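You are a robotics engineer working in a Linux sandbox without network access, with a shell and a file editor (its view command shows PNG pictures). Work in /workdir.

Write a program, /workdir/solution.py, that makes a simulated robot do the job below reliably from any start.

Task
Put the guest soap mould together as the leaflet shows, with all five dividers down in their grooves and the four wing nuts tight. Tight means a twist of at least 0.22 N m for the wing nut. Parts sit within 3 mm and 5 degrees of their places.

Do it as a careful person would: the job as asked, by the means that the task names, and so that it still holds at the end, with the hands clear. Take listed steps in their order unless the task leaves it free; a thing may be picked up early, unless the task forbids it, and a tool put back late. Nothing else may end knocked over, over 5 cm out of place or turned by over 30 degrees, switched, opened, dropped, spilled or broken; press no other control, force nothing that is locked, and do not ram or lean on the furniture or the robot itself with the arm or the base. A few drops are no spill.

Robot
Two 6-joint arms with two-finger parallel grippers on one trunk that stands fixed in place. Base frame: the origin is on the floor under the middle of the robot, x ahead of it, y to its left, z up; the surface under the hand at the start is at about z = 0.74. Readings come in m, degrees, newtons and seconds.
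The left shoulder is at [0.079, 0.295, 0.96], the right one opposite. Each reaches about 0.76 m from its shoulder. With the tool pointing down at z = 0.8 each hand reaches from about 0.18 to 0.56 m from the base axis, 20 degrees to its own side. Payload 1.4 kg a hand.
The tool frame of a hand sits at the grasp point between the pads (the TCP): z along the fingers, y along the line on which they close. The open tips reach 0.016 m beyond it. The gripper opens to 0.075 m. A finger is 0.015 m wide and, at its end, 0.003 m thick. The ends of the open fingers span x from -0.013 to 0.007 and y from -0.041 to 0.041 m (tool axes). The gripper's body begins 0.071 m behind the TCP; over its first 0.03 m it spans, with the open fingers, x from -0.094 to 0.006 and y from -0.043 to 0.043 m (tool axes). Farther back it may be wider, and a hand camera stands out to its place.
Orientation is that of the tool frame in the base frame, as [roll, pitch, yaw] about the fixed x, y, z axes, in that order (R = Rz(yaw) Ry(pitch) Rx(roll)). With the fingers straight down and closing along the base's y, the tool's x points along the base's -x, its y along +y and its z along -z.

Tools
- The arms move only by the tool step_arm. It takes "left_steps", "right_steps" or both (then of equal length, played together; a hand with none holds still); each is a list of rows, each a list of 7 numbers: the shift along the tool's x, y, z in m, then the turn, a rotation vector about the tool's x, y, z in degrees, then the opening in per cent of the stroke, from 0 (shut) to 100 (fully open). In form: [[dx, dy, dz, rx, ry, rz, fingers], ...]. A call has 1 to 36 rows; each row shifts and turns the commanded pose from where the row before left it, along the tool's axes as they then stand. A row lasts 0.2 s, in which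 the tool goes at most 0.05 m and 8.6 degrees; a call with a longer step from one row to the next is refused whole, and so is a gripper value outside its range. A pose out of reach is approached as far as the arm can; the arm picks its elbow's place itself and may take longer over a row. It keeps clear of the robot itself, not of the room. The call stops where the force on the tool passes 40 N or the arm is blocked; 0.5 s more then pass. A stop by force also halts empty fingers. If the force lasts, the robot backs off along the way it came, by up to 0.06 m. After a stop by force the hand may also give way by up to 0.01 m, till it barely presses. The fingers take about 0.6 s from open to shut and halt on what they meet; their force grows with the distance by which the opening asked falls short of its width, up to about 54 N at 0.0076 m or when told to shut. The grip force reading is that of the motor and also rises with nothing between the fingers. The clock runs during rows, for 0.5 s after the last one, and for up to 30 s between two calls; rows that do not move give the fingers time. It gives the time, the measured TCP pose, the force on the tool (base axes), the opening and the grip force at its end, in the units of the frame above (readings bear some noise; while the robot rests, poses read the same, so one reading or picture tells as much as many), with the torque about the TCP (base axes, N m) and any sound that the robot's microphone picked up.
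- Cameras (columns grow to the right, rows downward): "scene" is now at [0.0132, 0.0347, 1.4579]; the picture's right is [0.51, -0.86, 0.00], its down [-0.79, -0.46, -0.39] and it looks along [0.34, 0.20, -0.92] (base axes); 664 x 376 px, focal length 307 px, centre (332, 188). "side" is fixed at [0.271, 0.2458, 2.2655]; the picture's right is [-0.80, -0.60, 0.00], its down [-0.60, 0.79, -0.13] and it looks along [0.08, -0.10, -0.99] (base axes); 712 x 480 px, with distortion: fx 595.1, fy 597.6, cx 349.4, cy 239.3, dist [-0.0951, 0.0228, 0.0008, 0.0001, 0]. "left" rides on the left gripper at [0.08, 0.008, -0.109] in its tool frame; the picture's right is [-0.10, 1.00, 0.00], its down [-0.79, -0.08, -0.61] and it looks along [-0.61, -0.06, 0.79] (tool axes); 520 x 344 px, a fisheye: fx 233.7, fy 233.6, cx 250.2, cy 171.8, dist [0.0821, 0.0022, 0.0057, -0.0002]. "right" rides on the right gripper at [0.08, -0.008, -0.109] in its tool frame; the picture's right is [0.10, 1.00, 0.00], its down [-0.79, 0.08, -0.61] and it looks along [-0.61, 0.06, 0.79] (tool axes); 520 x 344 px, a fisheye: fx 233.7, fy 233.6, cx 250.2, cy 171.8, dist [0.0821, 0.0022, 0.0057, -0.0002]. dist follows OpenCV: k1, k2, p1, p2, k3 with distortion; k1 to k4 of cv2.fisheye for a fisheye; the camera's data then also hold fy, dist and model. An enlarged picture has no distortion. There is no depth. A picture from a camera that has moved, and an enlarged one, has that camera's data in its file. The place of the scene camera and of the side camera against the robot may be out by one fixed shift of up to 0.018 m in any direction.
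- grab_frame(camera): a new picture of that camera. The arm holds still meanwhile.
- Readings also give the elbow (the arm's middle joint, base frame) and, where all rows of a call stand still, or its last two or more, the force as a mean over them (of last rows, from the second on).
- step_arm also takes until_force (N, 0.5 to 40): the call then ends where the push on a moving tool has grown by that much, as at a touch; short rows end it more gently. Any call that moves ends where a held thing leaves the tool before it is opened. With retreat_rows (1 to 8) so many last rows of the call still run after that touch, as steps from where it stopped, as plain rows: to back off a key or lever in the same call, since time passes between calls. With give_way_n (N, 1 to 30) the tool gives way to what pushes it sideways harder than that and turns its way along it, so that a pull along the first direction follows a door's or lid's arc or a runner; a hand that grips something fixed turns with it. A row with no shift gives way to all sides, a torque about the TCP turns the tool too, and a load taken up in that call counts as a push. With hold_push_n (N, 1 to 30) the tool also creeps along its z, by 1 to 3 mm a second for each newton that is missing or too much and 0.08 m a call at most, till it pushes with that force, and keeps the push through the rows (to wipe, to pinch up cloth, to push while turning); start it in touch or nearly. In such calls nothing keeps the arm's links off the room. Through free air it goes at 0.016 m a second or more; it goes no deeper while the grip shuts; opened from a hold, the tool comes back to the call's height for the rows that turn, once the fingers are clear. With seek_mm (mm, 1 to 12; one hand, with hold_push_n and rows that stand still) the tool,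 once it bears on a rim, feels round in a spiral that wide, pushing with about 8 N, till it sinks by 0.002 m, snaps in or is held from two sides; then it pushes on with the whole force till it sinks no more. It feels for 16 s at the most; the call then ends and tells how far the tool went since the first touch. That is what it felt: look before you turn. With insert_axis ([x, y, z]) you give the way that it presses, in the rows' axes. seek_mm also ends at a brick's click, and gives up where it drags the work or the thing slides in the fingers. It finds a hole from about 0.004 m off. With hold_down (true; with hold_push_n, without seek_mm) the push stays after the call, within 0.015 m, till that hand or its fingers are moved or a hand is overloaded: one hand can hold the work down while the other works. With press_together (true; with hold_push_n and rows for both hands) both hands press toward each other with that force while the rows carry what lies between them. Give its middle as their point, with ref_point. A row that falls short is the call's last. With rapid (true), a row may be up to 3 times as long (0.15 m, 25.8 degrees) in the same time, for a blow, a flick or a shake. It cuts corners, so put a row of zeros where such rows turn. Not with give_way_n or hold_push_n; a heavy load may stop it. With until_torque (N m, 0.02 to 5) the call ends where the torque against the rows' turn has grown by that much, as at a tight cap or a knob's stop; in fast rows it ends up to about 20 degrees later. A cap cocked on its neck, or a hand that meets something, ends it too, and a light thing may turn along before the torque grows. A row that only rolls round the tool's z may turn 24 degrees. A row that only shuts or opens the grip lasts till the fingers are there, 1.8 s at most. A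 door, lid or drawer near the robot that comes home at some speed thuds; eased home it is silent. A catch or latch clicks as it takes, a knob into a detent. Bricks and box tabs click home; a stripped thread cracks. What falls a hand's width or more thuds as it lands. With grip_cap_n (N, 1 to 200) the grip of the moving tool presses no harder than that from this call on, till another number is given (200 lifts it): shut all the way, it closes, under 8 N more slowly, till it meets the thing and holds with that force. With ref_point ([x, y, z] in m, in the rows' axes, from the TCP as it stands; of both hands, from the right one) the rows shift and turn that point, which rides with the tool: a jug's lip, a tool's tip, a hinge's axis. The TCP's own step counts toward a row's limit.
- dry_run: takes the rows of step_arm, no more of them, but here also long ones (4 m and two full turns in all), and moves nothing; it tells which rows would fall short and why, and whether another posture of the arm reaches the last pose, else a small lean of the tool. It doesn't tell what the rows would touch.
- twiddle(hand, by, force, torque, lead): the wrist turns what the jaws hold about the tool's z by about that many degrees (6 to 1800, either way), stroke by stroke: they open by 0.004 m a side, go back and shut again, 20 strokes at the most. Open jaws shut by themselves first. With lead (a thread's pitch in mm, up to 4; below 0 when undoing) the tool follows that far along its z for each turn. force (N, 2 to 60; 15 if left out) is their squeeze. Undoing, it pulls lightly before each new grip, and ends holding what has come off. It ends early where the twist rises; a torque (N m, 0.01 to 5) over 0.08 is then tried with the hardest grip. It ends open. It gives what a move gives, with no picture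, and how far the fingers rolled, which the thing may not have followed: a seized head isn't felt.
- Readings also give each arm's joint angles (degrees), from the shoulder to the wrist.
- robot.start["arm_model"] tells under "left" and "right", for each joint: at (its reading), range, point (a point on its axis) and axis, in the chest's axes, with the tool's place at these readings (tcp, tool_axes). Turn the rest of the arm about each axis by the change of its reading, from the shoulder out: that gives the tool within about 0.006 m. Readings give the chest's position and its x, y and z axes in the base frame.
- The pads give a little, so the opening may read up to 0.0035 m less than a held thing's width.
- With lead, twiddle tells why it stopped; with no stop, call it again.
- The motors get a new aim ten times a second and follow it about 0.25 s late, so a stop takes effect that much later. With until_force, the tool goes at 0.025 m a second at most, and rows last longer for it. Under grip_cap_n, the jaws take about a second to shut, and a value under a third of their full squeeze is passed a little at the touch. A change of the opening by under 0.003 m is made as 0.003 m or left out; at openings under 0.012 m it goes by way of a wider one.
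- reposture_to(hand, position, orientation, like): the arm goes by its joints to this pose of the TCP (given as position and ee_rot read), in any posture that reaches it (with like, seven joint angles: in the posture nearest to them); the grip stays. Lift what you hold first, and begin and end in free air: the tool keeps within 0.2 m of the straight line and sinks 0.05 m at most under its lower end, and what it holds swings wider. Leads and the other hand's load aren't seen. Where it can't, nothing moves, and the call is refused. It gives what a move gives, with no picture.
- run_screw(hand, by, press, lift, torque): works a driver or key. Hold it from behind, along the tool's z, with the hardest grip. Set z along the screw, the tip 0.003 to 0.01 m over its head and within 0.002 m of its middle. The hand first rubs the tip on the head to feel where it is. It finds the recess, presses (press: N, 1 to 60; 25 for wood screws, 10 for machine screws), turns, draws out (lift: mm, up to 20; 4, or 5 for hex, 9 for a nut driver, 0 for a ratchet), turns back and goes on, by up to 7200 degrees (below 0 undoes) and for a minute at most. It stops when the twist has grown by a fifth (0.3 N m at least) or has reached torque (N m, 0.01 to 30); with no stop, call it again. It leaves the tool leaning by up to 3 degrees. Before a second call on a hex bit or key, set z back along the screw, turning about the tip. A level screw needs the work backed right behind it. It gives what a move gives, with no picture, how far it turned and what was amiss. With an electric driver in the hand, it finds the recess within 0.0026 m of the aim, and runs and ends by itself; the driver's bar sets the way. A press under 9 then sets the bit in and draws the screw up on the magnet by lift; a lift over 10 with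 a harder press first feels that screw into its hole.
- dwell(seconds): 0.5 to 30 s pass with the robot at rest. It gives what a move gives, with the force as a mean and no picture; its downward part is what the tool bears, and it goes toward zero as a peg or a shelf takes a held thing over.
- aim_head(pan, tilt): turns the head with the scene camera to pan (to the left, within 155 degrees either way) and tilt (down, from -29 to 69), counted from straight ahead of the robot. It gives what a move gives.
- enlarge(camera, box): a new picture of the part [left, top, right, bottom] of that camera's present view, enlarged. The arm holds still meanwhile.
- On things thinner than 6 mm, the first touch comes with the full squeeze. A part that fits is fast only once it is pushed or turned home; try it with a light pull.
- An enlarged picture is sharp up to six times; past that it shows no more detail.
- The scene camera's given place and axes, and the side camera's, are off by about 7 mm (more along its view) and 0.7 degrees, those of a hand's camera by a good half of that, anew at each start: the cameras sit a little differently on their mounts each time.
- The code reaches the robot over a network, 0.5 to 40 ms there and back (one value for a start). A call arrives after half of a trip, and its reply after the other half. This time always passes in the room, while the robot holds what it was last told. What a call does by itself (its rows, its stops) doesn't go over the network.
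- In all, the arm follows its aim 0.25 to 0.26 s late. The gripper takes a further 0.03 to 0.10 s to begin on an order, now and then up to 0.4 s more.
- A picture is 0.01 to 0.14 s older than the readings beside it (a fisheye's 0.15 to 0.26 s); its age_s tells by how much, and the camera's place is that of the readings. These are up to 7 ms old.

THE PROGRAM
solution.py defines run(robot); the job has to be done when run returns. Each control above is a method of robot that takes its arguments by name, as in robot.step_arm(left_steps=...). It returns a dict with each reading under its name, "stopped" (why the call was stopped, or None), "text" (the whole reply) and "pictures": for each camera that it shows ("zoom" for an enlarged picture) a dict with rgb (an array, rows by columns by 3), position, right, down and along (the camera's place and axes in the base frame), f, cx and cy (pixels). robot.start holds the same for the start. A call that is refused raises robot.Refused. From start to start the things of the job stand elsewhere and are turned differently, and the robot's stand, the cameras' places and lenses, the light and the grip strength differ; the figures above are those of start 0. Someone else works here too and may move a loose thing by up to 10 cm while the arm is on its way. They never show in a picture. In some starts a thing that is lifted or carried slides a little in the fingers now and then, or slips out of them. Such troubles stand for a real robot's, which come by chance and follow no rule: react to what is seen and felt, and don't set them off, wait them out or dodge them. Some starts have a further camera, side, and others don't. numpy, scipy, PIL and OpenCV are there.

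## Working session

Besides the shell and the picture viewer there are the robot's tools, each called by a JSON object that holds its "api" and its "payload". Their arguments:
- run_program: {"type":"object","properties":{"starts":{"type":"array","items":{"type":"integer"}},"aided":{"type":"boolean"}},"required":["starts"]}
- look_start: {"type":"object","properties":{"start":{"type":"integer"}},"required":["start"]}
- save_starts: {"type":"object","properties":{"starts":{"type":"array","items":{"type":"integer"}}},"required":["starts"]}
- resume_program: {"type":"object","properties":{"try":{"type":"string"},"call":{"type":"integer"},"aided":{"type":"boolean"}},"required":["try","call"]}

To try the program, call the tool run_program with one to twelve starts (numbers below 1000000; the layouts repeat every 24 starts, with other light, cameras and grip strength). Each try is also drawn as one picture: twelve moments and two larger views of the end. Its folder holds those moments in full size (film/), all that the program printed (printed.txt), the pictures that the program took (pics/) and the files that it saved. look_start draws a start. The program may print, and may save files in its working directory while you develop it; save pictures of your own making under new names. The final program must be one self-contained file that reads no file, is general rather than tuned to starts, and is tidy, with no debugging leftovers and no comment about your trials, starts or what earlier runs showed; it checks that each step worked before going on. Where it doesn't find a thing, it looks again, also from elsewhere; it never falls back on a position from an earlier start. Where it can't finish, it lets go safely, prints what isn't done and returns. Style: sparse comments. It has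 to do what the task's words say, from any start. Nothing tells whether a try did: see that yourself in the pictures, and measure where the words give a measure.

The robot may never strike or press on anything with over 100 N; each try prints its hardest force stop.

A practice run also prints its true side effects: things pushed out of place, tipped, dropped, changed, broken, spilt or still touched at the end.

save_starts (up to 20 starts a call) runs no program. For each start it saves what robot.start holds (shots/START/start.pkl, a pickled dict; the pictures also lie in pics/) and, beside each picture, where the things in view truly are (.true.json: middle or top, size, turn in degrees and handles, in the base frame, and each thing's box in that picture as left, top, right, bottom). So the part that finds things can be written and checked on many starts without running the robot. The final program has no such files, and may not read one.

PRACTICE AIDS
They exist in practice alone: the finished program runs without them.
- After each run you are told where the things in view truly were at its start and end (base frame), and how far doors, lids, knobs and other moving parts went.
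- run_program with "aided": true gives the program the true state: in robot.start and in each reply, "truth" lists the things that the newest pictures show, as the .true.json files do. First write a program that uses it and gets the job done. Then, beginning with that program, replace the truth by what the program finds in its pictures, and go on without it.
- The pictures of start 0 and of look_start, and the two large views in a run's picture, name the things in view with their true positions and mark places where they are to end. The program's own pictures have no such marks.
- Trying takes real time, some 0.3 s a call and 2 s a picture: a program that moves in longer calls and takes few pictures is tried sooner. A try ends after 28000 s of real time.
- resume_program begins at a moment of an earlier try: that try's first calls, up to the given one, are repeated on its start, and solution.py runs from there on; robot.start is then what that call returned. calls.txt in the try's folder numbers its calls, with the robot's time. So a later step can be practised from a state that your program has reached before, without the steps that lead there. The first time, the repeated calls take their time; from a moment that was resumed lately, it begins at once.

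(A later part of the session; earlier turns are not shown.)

```bash
cd /workdir; cat src/c_vision.py
```

```text
# ---------------------------------------------------------------- pictures

# Hues as (log red/green, log blue/green), counted from the table's hue: class, two ends of a line, spread.
HUES = [(GREEN, (-0.01, 0.02), (0.02, -0.06), 0.04), (GREY, (0.11, 0.14), (0.20, -0.08), 0.045),
        (WOOD, (0.29, -0.24), (0.58, -0.95), 0.075), (BROWN, (0.32, 0.03), (0.55, -0.27), 0.055),
        (YELLOW, (0.30, -1.05), (0.42, -2.6), 0.10), (BLUE, (-0.08, 0.36), (-0.65, 0.85), 0.10),
        (OTHER, (0.38, 0.16), (0.9, 0.45), 0.04), (OTHER, (-0.25, -0.25), (-0.9, -0.75), 0.08),
        (OTHER, (0.25, 0.5), (0.8, 1.2), 0.08)]


def hue_table():
    a, b = np.meshgrid(np.arange(-100, 101) / 100, np.arange(-280, 131) / 100, indexing="ij")
    X = np.dstack([a, b])
    table = np.zeros(a.shape + (OTHER + 1,))
    for kind, p, q, spread in HUES:
        p, d = np.array(p), np.subtract(q, p)
        along = np.clip((X - p) @ d / (d @ d), 0, 1)
        table[..., kind] += (1 + np.sum((X - p - along[..., None] * d) ** 2, -1) / (4 * spread ** 2)) ** -4.0
    table[..., OTHER] += 1e-4
    return (table / table.sum(-1, keepdims=True)).astype(np.float32)


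HUE_TABLE = hue_table()


def log_colour(rgb):
    v = np.log(rgb + 4.0)
    return v[..., 0] - v[..., 1], v[..., 2] - v[..., 1], v[..., 1]


class Picture:
    def __init__(self, shot, hue=None):
        self.rgb = cv2.GaussianBlur(shot["rgb"].astype(np.float32), (0, 0), 0.7)
        self.size = np.array(self.rgb.shape[1::-1])
        self.focal = np.array([shot["f"], shot.get("fy", shot["f"])])
        self.centre = np.array([shot["cx"], shot["cy"]]) - 0.5
        self.fisheye = shot["dist"] if shot.get("model") == "fisheye" else None
        self.given = pose(nearest_rotation(np.array([shot["right"], shot["down"], shot["along"]]).T), shot["position"])
        self.find_table(hue)

    def find_table(self, hue):
        """The table's hue and brightness set the white balance."""
        a, b, light = (v.ravel() for v in log_colour(cv2.resize(self.rgb, None, fx=0.25, fy=0.25, interpolation=cv2.INTER_AREA)))
        lit = light > 3.4
        if hue is None:
            count = np.histogram2d(a[lit], b[lit], bins=(50, 70), range=((-0.35, 0.15), (-0.55, 0.15)))[0]
            count = cv2.GaussianBlur(count, (0, 0), 1.5)
            peaks = np.argwhere((count == cv2.dilate(count, np.ones((5, 5)))) & (count > 0.12 * count.max()))
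            hue = peaks[0] / 100 + (-0.345, -0.545) if len(peaks) else np.array([-0.12, -0.2])
        near = lit & (np.hypot(a - hue[0], (b - hue[1]) / 1.5) < 0.045)
        self.hue = np.array([np.median(a[near]), np.median(b[near])]) if near.mean() > 0.03 else hue
        self.light = np.median(light[near]) if near.mean() > 0.03 else np.percentile(light, 60) - 0.3

    def classify(self, rgb):
        a, b, light = log_colour(rgb)
        i = np.clip((a - self.hue[0]) * 100 + 100.5, 0, 200).astype(int)
        j = np.clip((b - self.hue[1]) * 100 + 280.5, 0, 410).astype(int)
        p = HUE_TABLE[i, j]
        light = light - self.light
        white = p[..., GREY] * np.clip((light + 0.35) / 0.3, 0, 1)
        black = (p[..., GREY] + 0.5 * p[..., OTHER]) * np.clip((-0.3 - light) / 0.3, 0, 1)
        p[..., BROWN] += p[..., WOOD] * np.clip((-0.7 - light) / 0.3, 0, 1) * (b - self.hue[1] > -0.42)
        return np.concatenate([p, np.stack([white, black, np.ones_like(white)], -1)], -1)

    @cached_property
    def grain(self):
        """The direction of the edges as a doubled angle, of length one where they are clear."""
        gx, gy = (cv2.Sobel(self.rgb, -1, *d, scale=0.125) for d in ((1, 0), (0, 1)))
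        xx, yy, xy = (gx * gx).sum(2), (gy * gy).sum(2), (gx * gy).sum(2)
        return np.dstack([xx - yy, 2 * xy]) / (xx + yy + (0.018 * (np.linalg.norm(self.rgb, axis=2) + 25)) ** 2)[..., None]

    def project(self, X):
        """Pixels of points given in the camera's frame."""
        if self.fisheye is None:
            return X[..., :2] / np.maximum(X[..., 2:], 1e-4) * self.focal + self.centre
        r = np.maximum(np.hypot(X[..., 0], X[..., 1]), 1e-9)
        t = np.arctan2(r, X[..., 2])
        bent = t * np.polyval(np.r_[self.fisheye[::-1], 1.0], np.minimum(t * t, 2.0))
        return X[..., :2] * (bent / r)[..., None] * self.focal + self.centre

    def inside(self, uv, margin=0):
        ok = np.all((uv >= margin) & (uv <= self.size - 1 - margin), -1)
        if self.fisheye is not None:
            ok &= np.linalg.norm((uv - self.centre) / self.focal, axis=-1) < 1.12
        return ok

    def sample(self, uv):
        uv = uv.astype(np.float32)
        return cv2.remap(self.rgb, uv[..., 0], uv[..., 1], cv2.INTER_LINEAR, borderMode=cv2.BORDER_REPLICATE)


# ---------------------------------------------------------------- model fitting

class Node:
    """A frame or a part, placed relative to its parent, with a belief about where it is."""

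    def __init__(self, T, shape=None, parent=None):
        self.T, self.shape, self.parent = T, shape, parent

    @property
    def world(self):
        return self.T if self.parent is None else self.parent.world @ self.T

    def chain(self):
        return [self] + ([] if self.parent is None else self.parent.chain())

    def attach(self, parent):
        T = self.world
        self.parent, self.T = parent, T if parent is None else inv(parent.world) @ T


class View:
    """Pictures taken from one place; `hiding` are bodies that are in the way but are not fitted."""

    def __init__(self, camera, pictures, hiding=()):
        self.camera, self.pictures, self.hiding = camera, pictures, list(hiding)


def hidden(part, eye, X, inset):
    T = inv(part.world)
    eye, X = apply(T, eye), apply(T, X)
    near = part.shape.hull.blocks(eye, X, inset)
    if near.any() and len(part.shape.solids) > 1:
        near[near] = np.any([solid.blocks(eye, X[near], inset) for solid in part.shape.solids], 0)
    return near


def visible_edges(part, view, others):
    """The part's edge points that the camera sees: place, outward direction (part's frame), kind and colour."""
    rows = part.shape.rows
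    eye = apply(inv(part.world), view.camera.world[:3, 3])
    P, along, a, b = rows[:, :3], rows[:, 3:6], rows[:, 6:9], rows[:, 9:12]
    radius, kind = rows[:, 12:13], rows[:, 13]
    sight = unit(eye - P)
    fa, fb = np.sum(a * sight, 1), np.sum(b * sight, 1)
    out = unit(np.cross(along, sight))
    rod, hole = kind == ROD, kind == HOLE
    out *= np.where(rod, a[:, 0], np.sign(np.sum(out * np.where(hole[:, None], b, a + b), 1)))[:, None]
    rim = np.minimum(fa, fb) < 0.0
    bisector = unit(a + b)
    axis = P - radius * bisector / np.maximum(np.sum(bisector * a, 1, keepdims=True), 0.5)
    X = np.where(rod[:, None], P + radius * out, axis + radius * np.where(rim[:, None], out, bisector))
    keep = np.where(hole | (kind == RING), fa > 0.3, rod | np.where(rim, np.maximum(fa, fb) > 0.0, np.minimum(fa, fb) > 0.15))
    keep &= np.abs(np.sum(along * sight, 1)) < 0.96
    index = np.flatnonzero(keep)
    world = apply(part.world, X[index])
    exempt = (kind[index] != PLAIN) & (part.shape.colour != STEEL)
    eye = view.camera.world[:3, 3]
    beyond = world + 0.12 * unit(world - eye) + 0.001 * out[index] @ part.world[:3, :3].T
    seen = ~hidden(part, eye, world, 0.45 * MM) | exempt
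    alike = np.zeros(len(index), bool)
    for other in others:
        if other is not part:
            seen &= ~hidden(other, eye, world, -0.3 * MM)
            if other.shape.colour == part.shape.colour:
                alike |= hidden(other, eye, beyond, 0.0)
    for other in view.hiding:
        seen &= ~hidden(other, eye, world, -1.0 * MM)
    index, alike = index[seen], alike[seen]
    return dict(X=X[index], along=along[index], out=out[index], rim=rim[index] & ~alike & (kind[index] == PLAIN),
                kind=kind[index], colour=rows[index, 14].astype(int), index=index)


def find_edges(picture, T, edges, reach):
    """Looks across each edge point for the nearest likely edge of the picture, within about `reach` metres."""
    X = apply(T, edges["X"])
    uv = picture.project(X)
    tangent = unit(picture.project(X + 1e-4 * edges["along"] @ T[:3, :3].T) - uv)
    normal = np.c_[-tangent[:, 1], tangent[:, 0]]
    scale = np.sum((picture.project(X + 1e-4 * edges["out"] @ T[:3, :3].T) - uv) * normal, 1) / 1e-4
    normal *= np.sign(scale)[:, None]
    scale = np.abs(scale)
    index = np.flatnonzero(picture.inside(uv, 4) & (X[:, 2] > 0.02))
    if not len(index):
        return None
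    uv, tangent, normal, scale = uv[index], tangent[index], normal[index], scale[index]
    spread = np.clip(reach * scale, 1.0, 30)
    half = int(np.ceil(2 * spread.max())) + 4
    s = np.arange(-half, half + 1.0)
    line = uv[:, None] + s[None, :, None] * normal[:, None]
    width = np.clip(0.0004 * scale, 0.7, 3)[:, None, None] * tangent[:, None]
    rgb = sum(picture.sample(line + k * width) for k in (-1, 0, 1)) / 3
    slope = np.linalg.norm(rgb[:, 2:] - rgb[:, :-2], axis=2)
    contrast = (slope / (np.linalg.norm(rgb[:, 1:-1], axis=2) + 25))[:, 2:-2]
    classes = picture.classify(rgb)
    colour = edges["colour"][index, None]
    own = np.take_along_axis(classes, colour[..., None], 2)[..., 0]
    own = own + (colour == YELLOW) * 0.4 * classes[..., WOOD] + (colour == BROWN) * 0.3 * classes[..., WOOD]
    inner = np.maximum.reduce([own[:, :-6], own[:, 1:-5], own[:, 2:-4]])
    outer = np.minimum(own[:, 6:], own[:, 5:-1])
    darker = rgb[:, 5:-1].sum(2) < rgb[:, 1:-5].sum(2)
    rim, kind = edges["rim"][index, None], edges["kind"][index, None]
    fits = np.where(rim, inner * (1 - 0.92 * outer), np.where(kind == HOLE, inner * darker, 0.5 * np.minimum(inner, np.maximum(outer, 0.2))))
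    fits = np.where(colour == STEEL, 0.8, fits)
    s = s[3:-3]
    peak = (slope[:, 2:-2] >= slope[:, 1:-3]) & (slope[:, 2:-2] > slope[:, 3:-1]) & picture.inside(line[:, 3:-3], 1)
    worth = peak * fits * np.clip((contrast - 0.015) / 0.08, 0, 1)
    score = worth * (0.6 + contrast) * np.exp(-0.5 * (s / spread[:, None]) ** 2) * (np.abs(s) <= 2 * spread[:, None] + 0.5)
    best = score.argmax(1)
    k = np.arange(len(best))
    lo, mid, hi = (slope[k, best + i] for i in (1, 2, 3))
    offset = s[best] + np.clip(0.5 * (lo - hi) / np.minimum(lo - 2 * mid + hi, -1e-6), -0.5, 0.5)
    return dict(index=index, normal=normal, scale=scale, uv=uv + offset[:, None] * normal,
                worth=np.where(score[k, best] > 0, worth[k, best], 0.0))


class Fit:
    """Moves the loose nodes until the parts' edges lie on those in the views.

    `loose` maps a node to its sigmas or covariance, or to a pair of that and its expected pose.
    """

    def __init__(self, views, parts, loose, scenery=(), reaches=(4, 2, 1, 0.5)):
        self.nodes = list(loose)
        self.priors = [v if isinstance(v, tuple) else (v, n.T.copy()) for n, v in loose.items()]
        others = list(parts) + [p for p in scenery if p not in parts]
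        edges = None
        for i, reach in enumerate(reaches):
            if i % 2 == 0:
                edges = [(view, part, visible_edges(part, view, others)) for view in views for part in parts]
            self.matches = []
            for view, part, e in edges:
                for picture in view.pictures:
                    m = find_edges(picture, inv(view.camera.world) @ part.world, e, reach * MM)
                    if m is not None:
                        m.update(view=view, part=part, picture=picture, X=e["X"][m["index"]], rim=e["rim"][m["index"]],
                                 kind=e["kind"][m["index"]], row=e["index"][m["index"]])
                        self.matches.append(m)
            for narrow in (1.0, 0.5, 0.3):
                self.step(reach * MM * narrow)

    def step(self, tolerance):
        n = 6 * len(self.nodes)
        H, g = np.zeros((n, n)), np.zeros(n)
        for m in self.matches:
            camera, picture = m["view"].camera, m["picture"]
            world = apply(m["part"].world, m["X"])
            X = apply(inv(camera.world), world)
            uv = picture.project(X)
            error = np.sum((uv - m["uv"]) * m["normal"], 1)
            slope = np.stack([np.sum((picture.project(X + 1e-5 * e) - uv) * m["normal"], 1) / 1e-5 for e in np.eye(3)], 1)
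            slope = slope @ camera.world[:3, :3].T
            noise = np.hypot(0.35, m["scale"] * np.where(m["rim"], 0.10, 0.25) * MM)
            weight = m["worth"] / (1 + (error / np.hypot(noise, tolerance * m["scale"])) ** 2) ** 2 / noise ** 2 / 6
            J = np.zeros((len(X), n))
            for sign, chain in ((1, m["part"].chain()), (-1, camera.chain())):
                for node in chain:
                    if node in self.nodes:
                        k = 6 * self.nodes.index(node)
                        local = slope @ node.world[:3, :3]
                        J[:, k:k + 6] += sign * np.hstack([local, np.cross(apply(inv(node.world), world), local)])
            H += J.T @ (J * weight[:, None])
            g += J.T @ (weight * error)
            m.update(error=error, J=J, weight=weight, slope=slope)
        for k, (node, (sigma, expected)) in enumerate(zip(self.nodes, self.priors)):
            k = slice(6 * k, 6 * k + 6)
            A = np.kron(np.eye(2), expected[:3, :3].T @ node.T[:3, :3])
            W = A.T @ np.linalg.inv(sigma if sigma.ndim == 2 else np.diag(sigma ** 2 + 1e-12))
            H[k, k] += W @ A
            g[k] += W @ untwist(inv(expected) @ node.T)
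        self.cov = np.linalg.inv(H)
        for node, d in zip(self.nodes, (-self.cov @ g).reshape(-1, 6)):
            node.T = node.T @ twist(d)

    def support(self, part, rims=True):
        """The share of the part's visible edge points that lie on an edge of the picture, and how many do."""
        hits = [((m["worth"] > 0.15) & (np.abs(m["error"]) < np.hypot(0.8, 0.5 * MM * m["scale"])))[m["rim"] | (not rims)]
                for m in self.matches if m["part"] is part]
        hits = np.concatenate(hits) if hits else np.zeros(0)
        return (hits.mean() if len(hits) else 0.0), int(hits.sum())

    def doubt(self, node):
        k = 6 * self.nodes.index(node)
        return self.cov[k:k + 6, k:k + 6]


def swing_onto(view, parts, node, span=7 * DEG):
    """Turns `node` about the camera so that the parts' outlines meet their colours in the first picture."""
    picture, Tc = view.pictures[0], view.camera.world
    maps = cv2.GaussianBlur(picture.classify(picture.rgb), (0, 0), 2.0)
    X, sign, colour = [], [], []
    for part in parts:
        e = visible_edges(part, view, parts)
        for side in (-1, 1):
            X.append(apply(inv(Tc) @ part.world, e["X"] + side * 0.003 * e["out"])[e["rim"]][::3])
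            colour.append(e["colour"][e["rim"]][::3])
            sign.append(np.full(len(X[-1]), -side))
    X, sign, colour = np.vstack(X), np.concatenate(sign), np.concatenate(colour)
    keep = picture.inside(picture.project(X), 10)
    X, sign, colour = X[keep], sign[keep], colour[keep]
    best = np.zeros(3)
    for half, n, rolls in ((span, 17, 5), (span / 6, 7, 5)):
        steps = np.linspace(-half, half, n)
        turns = best + np.array([(a, b, c) for a in steps for b in steps for c in np.linspace(-half, half, rolls) * 0.7])
        uv = picture.project(X @ Rotation.from_rotvec(turns).as_matrix())
        u, v = np.clip(uv + 0.5, 0, picture.size - 1).astype(int).transpose(2, 0, 1)
        best = turns[np.argmax((maps[v, u, colour] * sign).sum(1))]
    node.T = Tc @ pose(rot(best)) @ inv(Tc) @ node.T


def grid(x=0.0, y=0.0, z=0.0, step=0.5 * MM):
    axes = [np.arange(-round(v / step), round(v / step) + 1) * step for v in (x, y, z)]
    return np.stack(np.meshgrid(*axes, indexing="ij"), -1).reshape(-1, 3)


def search(view, part, others, turns, shifts, step=0.5 * MM):
    """Moves the part by the turn and shift, in its own frame, at which its edges best follow the picture's."""
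    picture, start = view.pictures[-1], part.T
    frame = inv(view.camera.world) @ part.world
    field = cv2.GaussianBlur(picture.grain, (0, 0), max(0.5, 0.4 * step * picture.focal[0] / np.linalg.norm(frame[:3, 3])))
    best = (-1.0, start)
    for R in turns:
        part.T = start @ R
        edges = visible_edges(part, view, others)
        X = apply(frame @ R, edges["X"])
        t = unit(picture.project(X + 1e-4 * edges["along"] @ (frame @ R)[:3, :3].T) - picture.project(X))
        uv = picture.project(X + (shifts @ frame[:3, :3].T)[:, None]).astype(np.float32)
        if len(X) > 10:
            found = cv2.remap(field, uv[..., 0], uv[..., 1], cv2.INTER_LINEAR)
            score = (found[..., 0] * (t[:, 1] ** 2 - t[:, 0] ** 2) - found[..., 1] * 2 * t[:, 0] * t[:, 1]).sum(1)
            score /= max(picture.inside(picture.project(X)).sum(), 10)
            best = max(best, (score.max(), start @ pose(p=shifts[score.argmax()]) @ R), key=lambda b: b[0])
    part.T = best[1]
    return best[0]


def groove_side(view, wall, others):
    """How much more the wall's top is notched on its grooved side than on the other, from -1 to 1."""
    picture, (x, w, d) = view.pictures[0], wall.shape.grooves.T
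    contrast = []
    for side in (1, -1):
        spots = np.array([np.c_[x + k * (w / 2 + 3 * MM), side * (wall.shape.size[1] / 2 - 0.55 * d), np.full(len(x), WALL_H)] for k in (-1, 0, 1)])
        X = apply(wall.world, spots)
        uv = picture.project(apply(inv(view.camera.world), X))
        seen = picture.inside(uv, 2).all(0)
        for other in list(others) + view.hiding:
            if other is not wall:
                seen &= ~hidden(other, view.camera.world[:3, 3], X.reshape(-1, 3), -MM).reshape(3, -1).any(0)
        rgb = np.log(picture.sample(uv) + 10)
        contrast.append(np.where(seen, np.linalg.norm(rgb[::2] - rgb[1], axis=2).min(0), np.nan))
    both = np.isfinite(contrast).all(0)
    a, b = np.array(contrast)[:, both].sum(1)
    return (a - b) / (a + b + 0.15)
```

```bash
cd /workdir; cat src/d_chain.py src/e_arm.py src/f_world.py
```

```text
# ---------------------------------------------------------------- kinematics

def reading_pose(reply, hand):
    return pose(Rotation.from_euler("xyz", reply[hand + "_ee_rot"], degrees=True).as_matrix(), reply[hand + "_position"])


class Chain:
    """One arm's geometry. The angles are swing, shoulder, elbow (0 when straight), wrist pitch, wrist roll and twist."""

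    def __init__(self, start, hand):
        model, used = start["arm_model"][hand], [0, 1, 3, 4, 5, 6]
        chest = np.array(start["chest position"])
        P, last = np.array(model["point"])[used] + chest, unit(np.array(model["axis"][6]))
        tool = pose(nearest_rotation(np.array(model["tool_axes"]).T), chest + model["tcp"])
        wrist = P[5] + last * ((P[4] - P[5]) @ last)
        self.root = np.r_[P[0, :2], P[1, 2]]
        self.offset = np.linalg.norm(P[1, :2] - P[0, :2])
        self.links = np.linalg.norm(np.diff([P[1], P[2], P[3], wrist], axis=0), axis=1)
        self.hand = -apply(inv(tool), wrist) * (1, 0, 1)
        self.limits = np.radians(model["range"])[used]
        self.limits[1:4] += (self.angles(tool) - np.radians(model["at"])[used])[1:4, None]
        self.limits[[0, 4, 5]] -= self.limits[[0, 4, 5]].mean(1, keepdims=True)

    def frames(self, q):
        """The tool's pose, and a point and the axis of each joint."""
        out, side = np.array([np.cos(q[0]), np.sin(q[0]), 0]), np.array([-np.sin(q[0]), np.cos(q[0]), 0])
        pitch = np.cumsum(q[1:4])
        steps = self.links[:, None] * (np.outer(np.sin(pitch), out) + np.outer(np.cos(pitch), UP))
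        P = np.cumsum(np.vstack([self.root, self.offset * out, steps, np.zeros(3)]), 0)
        W = rot(q[0] * UP) @ rot((0, pitch[2], 0))
        R = W @ rot((q[4], 0, 0)) @ rot(q[5] * UP)
        return pose(R, P[5] + R @ self.hand), P, np.array([UP, side, side, side, W[:, 0], R[:, 2]])

    def pose(self, q):
        return self.frames(q)[0]

    def solve(self, T):
        """The angles for any number of poses, and how much reach is left over in metres."""
        R = T[..., :3, :3]
        wrist = T[..., :3, 3] - R @ self.hand - self.root
        swing = np.arctan2(wrist[..., 1], wrist[..., 0])
        c, s = np.cos(swing)[..., None], np.sin(swing)[..., None]
        out, side = c * R[..., 0, :] + s * R[..., 1, :], c * R[..., 1, :] - s * R[..., 0, :]
        pitch = np.arctan2(out[..., 2], R[..., 2, 2]) % (2 * np.pi)
        a, b, w = self.links
        r = np.hypot(wrist[..., 0], wrist[..., 1]) - self.offset - w * np.sin(pitch)
        z = wrist[..., 2] - w * np.cos(pitch)
        elbow = np.arccos(np.clip((r * r + z * z - a * a - b * b) / (2 * a * b), -1, 1))
        shoulder = np.arctan2(r, z) - np.arctan2(b * np.sin(elbow), a + b * np.cos(elbow))
        q = [swing, shoulder, elbow, pitch - shoulder - elbow, -np.arcsin(np.clip(side[..., 2], -1, 1)),
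             np.arctan2(side[..., 0], side[..., 1])]
        return np.stack(q, -1), a + b - np.hypot(r, z)

    def angles(self, T):
        return self.solve(T)[0]


# ---------------------------------------------------------------- arms

FRICTION = np.array([0.3, 0.8, 0.45, 0.4, 0.4, 0.45]) * DEG
SWAY = FRICTION * (1, 1, -1, -1, 1, 1)
PLAY = np.array([0.17, 0.03, 0.03, 0.03, 0.08, 0.06]) * DEG
FOLDED = np.array([180, 180, 145, 180, 180, 180]) * DEG
DOWN = np.diag([-1.0, 1.0, -1.0, 1.0])


def line(start, end, step):
    gap = untwist(inv(start) @ end)
    n = int(max(np.linalg.norm(gap[:3]) / step, np.linalg.norm(gap[3:]) / (5 * DEG))) + 1
    return [blend(start, end, (i + 1) / n) for i in range(n)]


class Calibration:
    """A Kalman filter for the gap between the tool's reading and its true pose; its last six states are local."""

    SIGMAS = np.r_[np.array([0.7, 1, 1.5, 2, 1.5, 3.5, 0.1, 0.4, 0.8, 0.8]) * DEG, [0.006] * 6, 0.5 * PLAY[0],
                   sigmas(15, 15, 2, 0.15, 0.15, 0.8), sigmas(1, 1, 1, 0.5, 0.5, 0.5), sigmas(0.8, 0.8, 0.8, 0.2, 0.2, 0.2)]

    def __init__(self, chain):
        self.chain = chain
        self.state = np.zeros(len(self.SIGMAS))
        self.state[6:10] = np.array([0.04, 0.1, 0.7, 1.0]) * DEG
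        self.state[16] = PLAY[0]
        self.cov = np.diag(self.SIGMAS ** 2)

    def features(self, q, slack):
        T, P, A = self.chain.frames(q)
        J = np.vstack([np.cross(A, T[:3, 3] - P).T, A.T])
        masses = np.array([(P[1] + P[2]) / 2, (P[2] + P[3]) / 2, P[4], apply(T, (-0.03, 0, -0.09))])
        weights = np.outer([12, 9, 8, 7], -UP)
        load = [A[i] @ np.cross(masses - P[i], weights)[min(i - 1, 3):].sum(0) for i in range(1, 5)]
        base = np.eye(6)
        base[:3, 3:] = np.cross(np.eye(3), T[:3, 3] - P[0]).T
        world = np.hstack([J, J[:, 1:5] * load, J * (q - (0, 0.5, 1, 1.5, 0, 0)), J @ (slack / PLAY[0])[:, None], base])
        turned = np.kron(np.eye(2), T[:3, :3].T)
        return np.hstack([turned @ world, np.eye(6), turned])

    def gap(self, q, slack=np.zeros(6)):
        return self.features(q, slack) @ self.state

    def doubt(self, q, slack):
        H = self.features(q, slack)
        return H @ self.cov @ H.T

    def travel(self, distance):
        keep = np.ones(len(self.state))
        keep[-6:] = 0.96 * np.exp(-distance / 0.12)
        self.state *= keep
        self.cov = self.cov * np.outer(keep, keep) + np.diag((1 - keep ** 2) * self.SIGMAS ** 2)

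    def learn(self, q, slack, change, doubt):
        H = self.features(q, slack)
        before = H @ self.cov @ H.T
        gain = self.cov @ H.T @ np.linalg.inv(before)
        self.state += gain @ change
        self.cov -= gain @ (before - doubt) @ gain.T


class Arm:
    def __init__(self, robot, hand):
        self.robot, self.hand = robot, hand
        self.chain = Chain(robot.start, hand)
        self.calibration = Calibration(self.chain)
        self.aim = reading_pose(robot.start, hand)
        self.q = self.chain.angles(self.aim)
        self.slack = np.zeros(6)
        self.opening = STROKE
        self.tool = Node(self.aim)
        self.camera = Node(inv(self.aim) @ Picture(robot.start["pictures"][hand]).given, parent=self.tool)
        self.fingers = [Node(np.eye(4), FINGERS[side], self.tool) for side in (-1, 1)]
        self.bodies = self.fingers + [Node(np.eye(4), PALM, self.tool)]
        self.held = None
        self.still = True
        self.note(robot.start, [])

    def note(self, reply, path):
        """Takes in a reply, and follows the play in the gears along the path that led to it."""
        q = self.chain.angles(reading_pose(reply, self.hand))
        motor, link = self.q, self.q + self.slack
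        for aim in path:
            motor = np.clip(motor, aim - FRICTION, aim + FRICTION)
            link = np.clip(link, motor - PLAY, motor + PLAY)
        self.slack = np.clip(link - q, -PLAY, PLAY)
        self.calibration.travel(np.linalg.norm((q - self.q) * (0.4, 0.4, 0.3, 0.2, 0.2, 0.1)))
        self.q, self.reply = q, reply
        self.width = reply[self.hand + "_gripper_width"]
        self.force = np.array(reply.get(self.hand + "_mean force", reply[self.hand + "_force"]))
        self.torque = np.array(reply[self.hand + "_torque"])
        self.tool.T = self.chain.pose(q) @ twist(self.calibration.gap(q, self.slack))
        for side, node in zip((-1, 1), self.fingers):
            node.T = shift(y=side * max(self.width, self.held.shape.size[1] if self.held else 0) / 2)

    def angles_for(self, T):
        q = self.chain.angles(T)
        for _ in range(2):
            q = self.chain.angles(T @ inv(twist(self.calibration.gap(q))))
        return q

    def effort(self, T):
        """A cost for any number of poses: small well inside the arm's range, infinite outside it."""
        T = T.copy()
        T[..., :3, 3] -= self.calibration.state[17:20]
        q, spare = self.chain.solve(T)
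        q = q - self.calibration.state[:6]
        room = np.minimum(q - self.chain.limits[:, 0], np.minimum(self.chain.limits[:, 1], FOLDED) - q).min(-1)
        cost = 1.5 * np.clip(1 - spare / 0.035, 0, 1) ** 2 + np.clip(1 - room / (16 * DEG), 0, 1) ** 2
        return np.where((spare > 0.004) & (room > 4 * DEG), cost, np.inf)

    def strides(self, q, goal, pace):
        step = untwist(inv(self.chain.pose(q)) @ self.chain.pose(goal))
        return max(np.linalg.norm(step[:3]) / (0.045 * pace), np.linalg.norm(step[3:]) / (8 * DEG))

    def rows(self, path):
        rows = []
        for q in path:
            T = self.chain.pose(q)
            step = untwist(inv(self.aim) @ T)
            rows.append([*map(float, step[:3]), *map(float, step[3:] / DEG), float(100 * self.opening / STROKE)])
            self.aim = T
        return rows

    def run(self, path, pace=1.0, **options):
        return play({self: path}, pace, **options)

    def wait(self, rows=2, **options):
        return self.run([self.chain.angles(self.aim)] * rows, **options)

    def jaws(self, opening, **options):
        self.opening = opening
        return self.wait(3, **options)

    def track(self, poses):
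        """Joint aims that lead the joints' friction along these true poses."""
        path = np.array([self.q] + [self.angles_for(T) for T in poses])
        lead = np.zeros(6)
        aims = []
        for before, q in zip(path, path[1:]):
            lead = np.clip(lead + 4 * (q - before), -FRICTION, FRICTION)
            aims.append(q + lead)
        return aims

    def along(self, first, step, middle, last):
        """Goes straight to the first pose in short steps, through the middle ones, and straight on to the last."""
        return self.run(self.track(line(self.tool.T, first[0], step) + middle + line(middle[-1], last[0], step)))

    def glide(self, T, step=0.012, **options):
        return self.run(self.track(line(self.tool.T, T, step)), **options)

    def settle(self, T, within=sigmas(1.5, 1.5, 2, 1, 1, 1), tries=4, shake=2.2):
        """Shakes the joints free of their friction about the goal, until the tool rests close enough to it."""
        goal = self.angles_for(T)
        for i in range(tries):
            self.run([goal + SWAY * a * (-1) ** k for k, a in enumerate(np.linspace(shake, 0.8, 8))] + [goal] * 2)
            self.aim = self.chain.pose(goal + (self.q - goal) * (0.7 if i == 0 else 0.4))
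            if np.all(np.abs(untwist(inv(T) @ self.tool.T)) < within):
                return True
        return False


def play(paths, pace=1.0, **options):
    """Runs joint paths of equal length, one for each arm given; tells why it stopped early, if it did."""
    arms = list(paths)
    last = [arm.chain.angles(arm.aim) for arm in arms]
    fine = []
    for goals in zip(*paths.values()):
        n = 1
        while True:
            knots = [np.linspace(q, goal, n + 1) for q, goal in zip(last, goals)]
            if all(arm.strides(a, b, pace) <= 1 for arm, k in zip(arms, knots) for a, b in zip(k, k[1:])):
                break
            n += 1 + n // 4
        fine += list(zip(*[k[1:] for k in knots]))
        last = goals
    for i in range(0, len(fine), 36):
        parts = list(zip(*fine[i:i + 36]))
        reply = arms[0].robot.step_arm(**{arm.hand + "_steps": arm.rows(p) for arm, p in zip(arms, parts)}, **options)
        for arm, p in zip(arms, parts):
            arm.note(reply, [] if reply["stopped"] else p)
            arm.still = len(p) > 1 and np.abs(p[-1] - p[-2]).max() < 1e-6
            if reply["stopped"]:
                arm.aim = arm.chain.pose(arm.q)
        if reply["stopped"]:
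            return reply["stopped"]
    return None


# ---------------------------------------------------------------- looking

STANDING = sigmas(1.0, 1.0, 0.1, 0.1, 0.1, 0.5)
RACKED = sigmas(1.5, 1.0, 0.2, 1.0, 0.2, 0.7)
FITTED = sigmas(0.5, 0.5, 0.2, 0.4, 0.1, 0.3)
GRIPPED = sigmas(1.0, 0.3, 1.0, 0.4, 0.7, 0.5)
DISTURBED = sigmas(4, 4, 0.1, 0.1, 0.1, 3)
WALLS, DIVIDERS = ("long", "short"), ("yellow", "blue")


def level(node, sigma):
    """The covariance, in the node's own axes, of sigmas given in the table's axes."""
    A = np.kron(np.eye(2), node.world[:3, :3].T)
    return A @ np.diag(sigma ** 2) @ A.T


class Part(Node):
    def __init__(self, kind, T, parent=None):
        super().__init__(T, SHAPES[kind], parent)
        self.kind, self.slot = kind, None
        self.nominal = None if parent is None else T

    def belief(self):
        """How far the part may have strayed since it was last seen, and from where."""
        if self.parent is None:
            return level(self, STANDING)
        if not isinstance(self.parent, Part):
            return GRIPPED
        return RACKED if self.slot is None else FITTED, blend(self.nominal, self.T, 0.75)

    @property
    def middle(self):
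        return apply(self.world, UP * self.shape.size[2] / 2)


class Eyes:
    def __init__(self, robot, arms):
        self.robot, self.arms = robot, arms
        self.hues = {}
        self.parts = []

    def of(self, kind):
        return [part for part in self.parts if part.kind == kind]

    def picture(self, camera, box=None):
        if box is None:
            picture = Picture(self.robot.grab_frame(camera=camera)["pictures"][camera], self.hues.get(camera))
            self.hues.setdefault(camera, picture.hue)
            return picture
        return Picture(self.robot.enlarge(camera=camera, box=[int(v) for v in box])["pictures"]["zoom"], self.hues.get(camera))

    def view(self, arm, details=(), half=50):
        """The hand camera's picture, with enlarged ones round the given points."""
        if not arm.still:
            arm.wait()
        pictures = [self.picture(arm.hand)]
        for X in details:
            uv = np.clip(pictures[0].project(apply(inv(arm.camera.world), X)), half, pictures[0].size - half)
            pictures.append(self.picture(arm.hand, np.r_[uv - half, uv + half]))
        return View(arm.camera, pictures, [body for a in self.arms for body in a.bodies])

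    def in_sight(self, view):
        near = []
        for part in self.parts:
            X = apply(inv(view.camera.world) @ part.world, part.shape.rows[::7, :3])
            limit = 0.2 if part.kind == "nut" else 0.36
            if np.sum(view.pictures[0].inside(view.pictures[0].project(X)) & (np.linalg.norm(X, axis=1) < limit)) > 3:
                near.append(part)
        return near

    def calibrate_mount(self, arm):
        """Finds where the camera sits, from the open fingertips."""
        view = self.view(arm, [apply(f.world, UP * 0.008) for f in arm.fingers], 45)
        view.hiding = []
        given, best = arm.camera.T, (0, arm.camera.T)
        for depth in (0, -0.008, 0.008):
            arm.camera.T = given @ shift(z=depth)
            fit = Fit([view], arm.fingers, {arm.camera: (sigmas(4, 4, 8, 0.05, 0.05, 0.3), given)}, reaches=(5, 3, 2, 1, 0.5))
            best = max(best, (min(fit.support(f)[0] for f in arm.fingers), arm.camera.T), key=lambda b: b[0])
        arm.camera.T = best[1]
        return best[0] > 0.55

    def fit(self, arm, view, unsure=None, reaches=(4, 2, 1, 0.5)):
        """Fits the hand and the parts in sight to a view, and learns from it where the arm truly is."""
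        parts = self.in_sight(view)
        expected = arm.tool.T.copy()
        loose = {arm.tool: (arm.calibration.doubt(arm.q, arm.slack), expected)}
        for part in parts + [p.parent for p in parts if isinstance(p.parent, Part)]:
            loose[part] = (unsure or {}).get(part, part.belief())
        if np.sqrt(np.trace(loose[arm.tool][0][3:, 3:])) > 2 * DEG:
            swing_onto(view, parts, arm.tool)
            Fit([view], parts, {arm.tool: loose[arm.tool]}, self.parts, (12, 8, 5, 3))
        fit = Fit([view], parts, loose, self.parts, reaches)
        arm.calibration.learn(arm.q, arm.slack, untwist(inv(expected) @ arm.tool.T), fit.doubt(arm.tool))
        return fit
```

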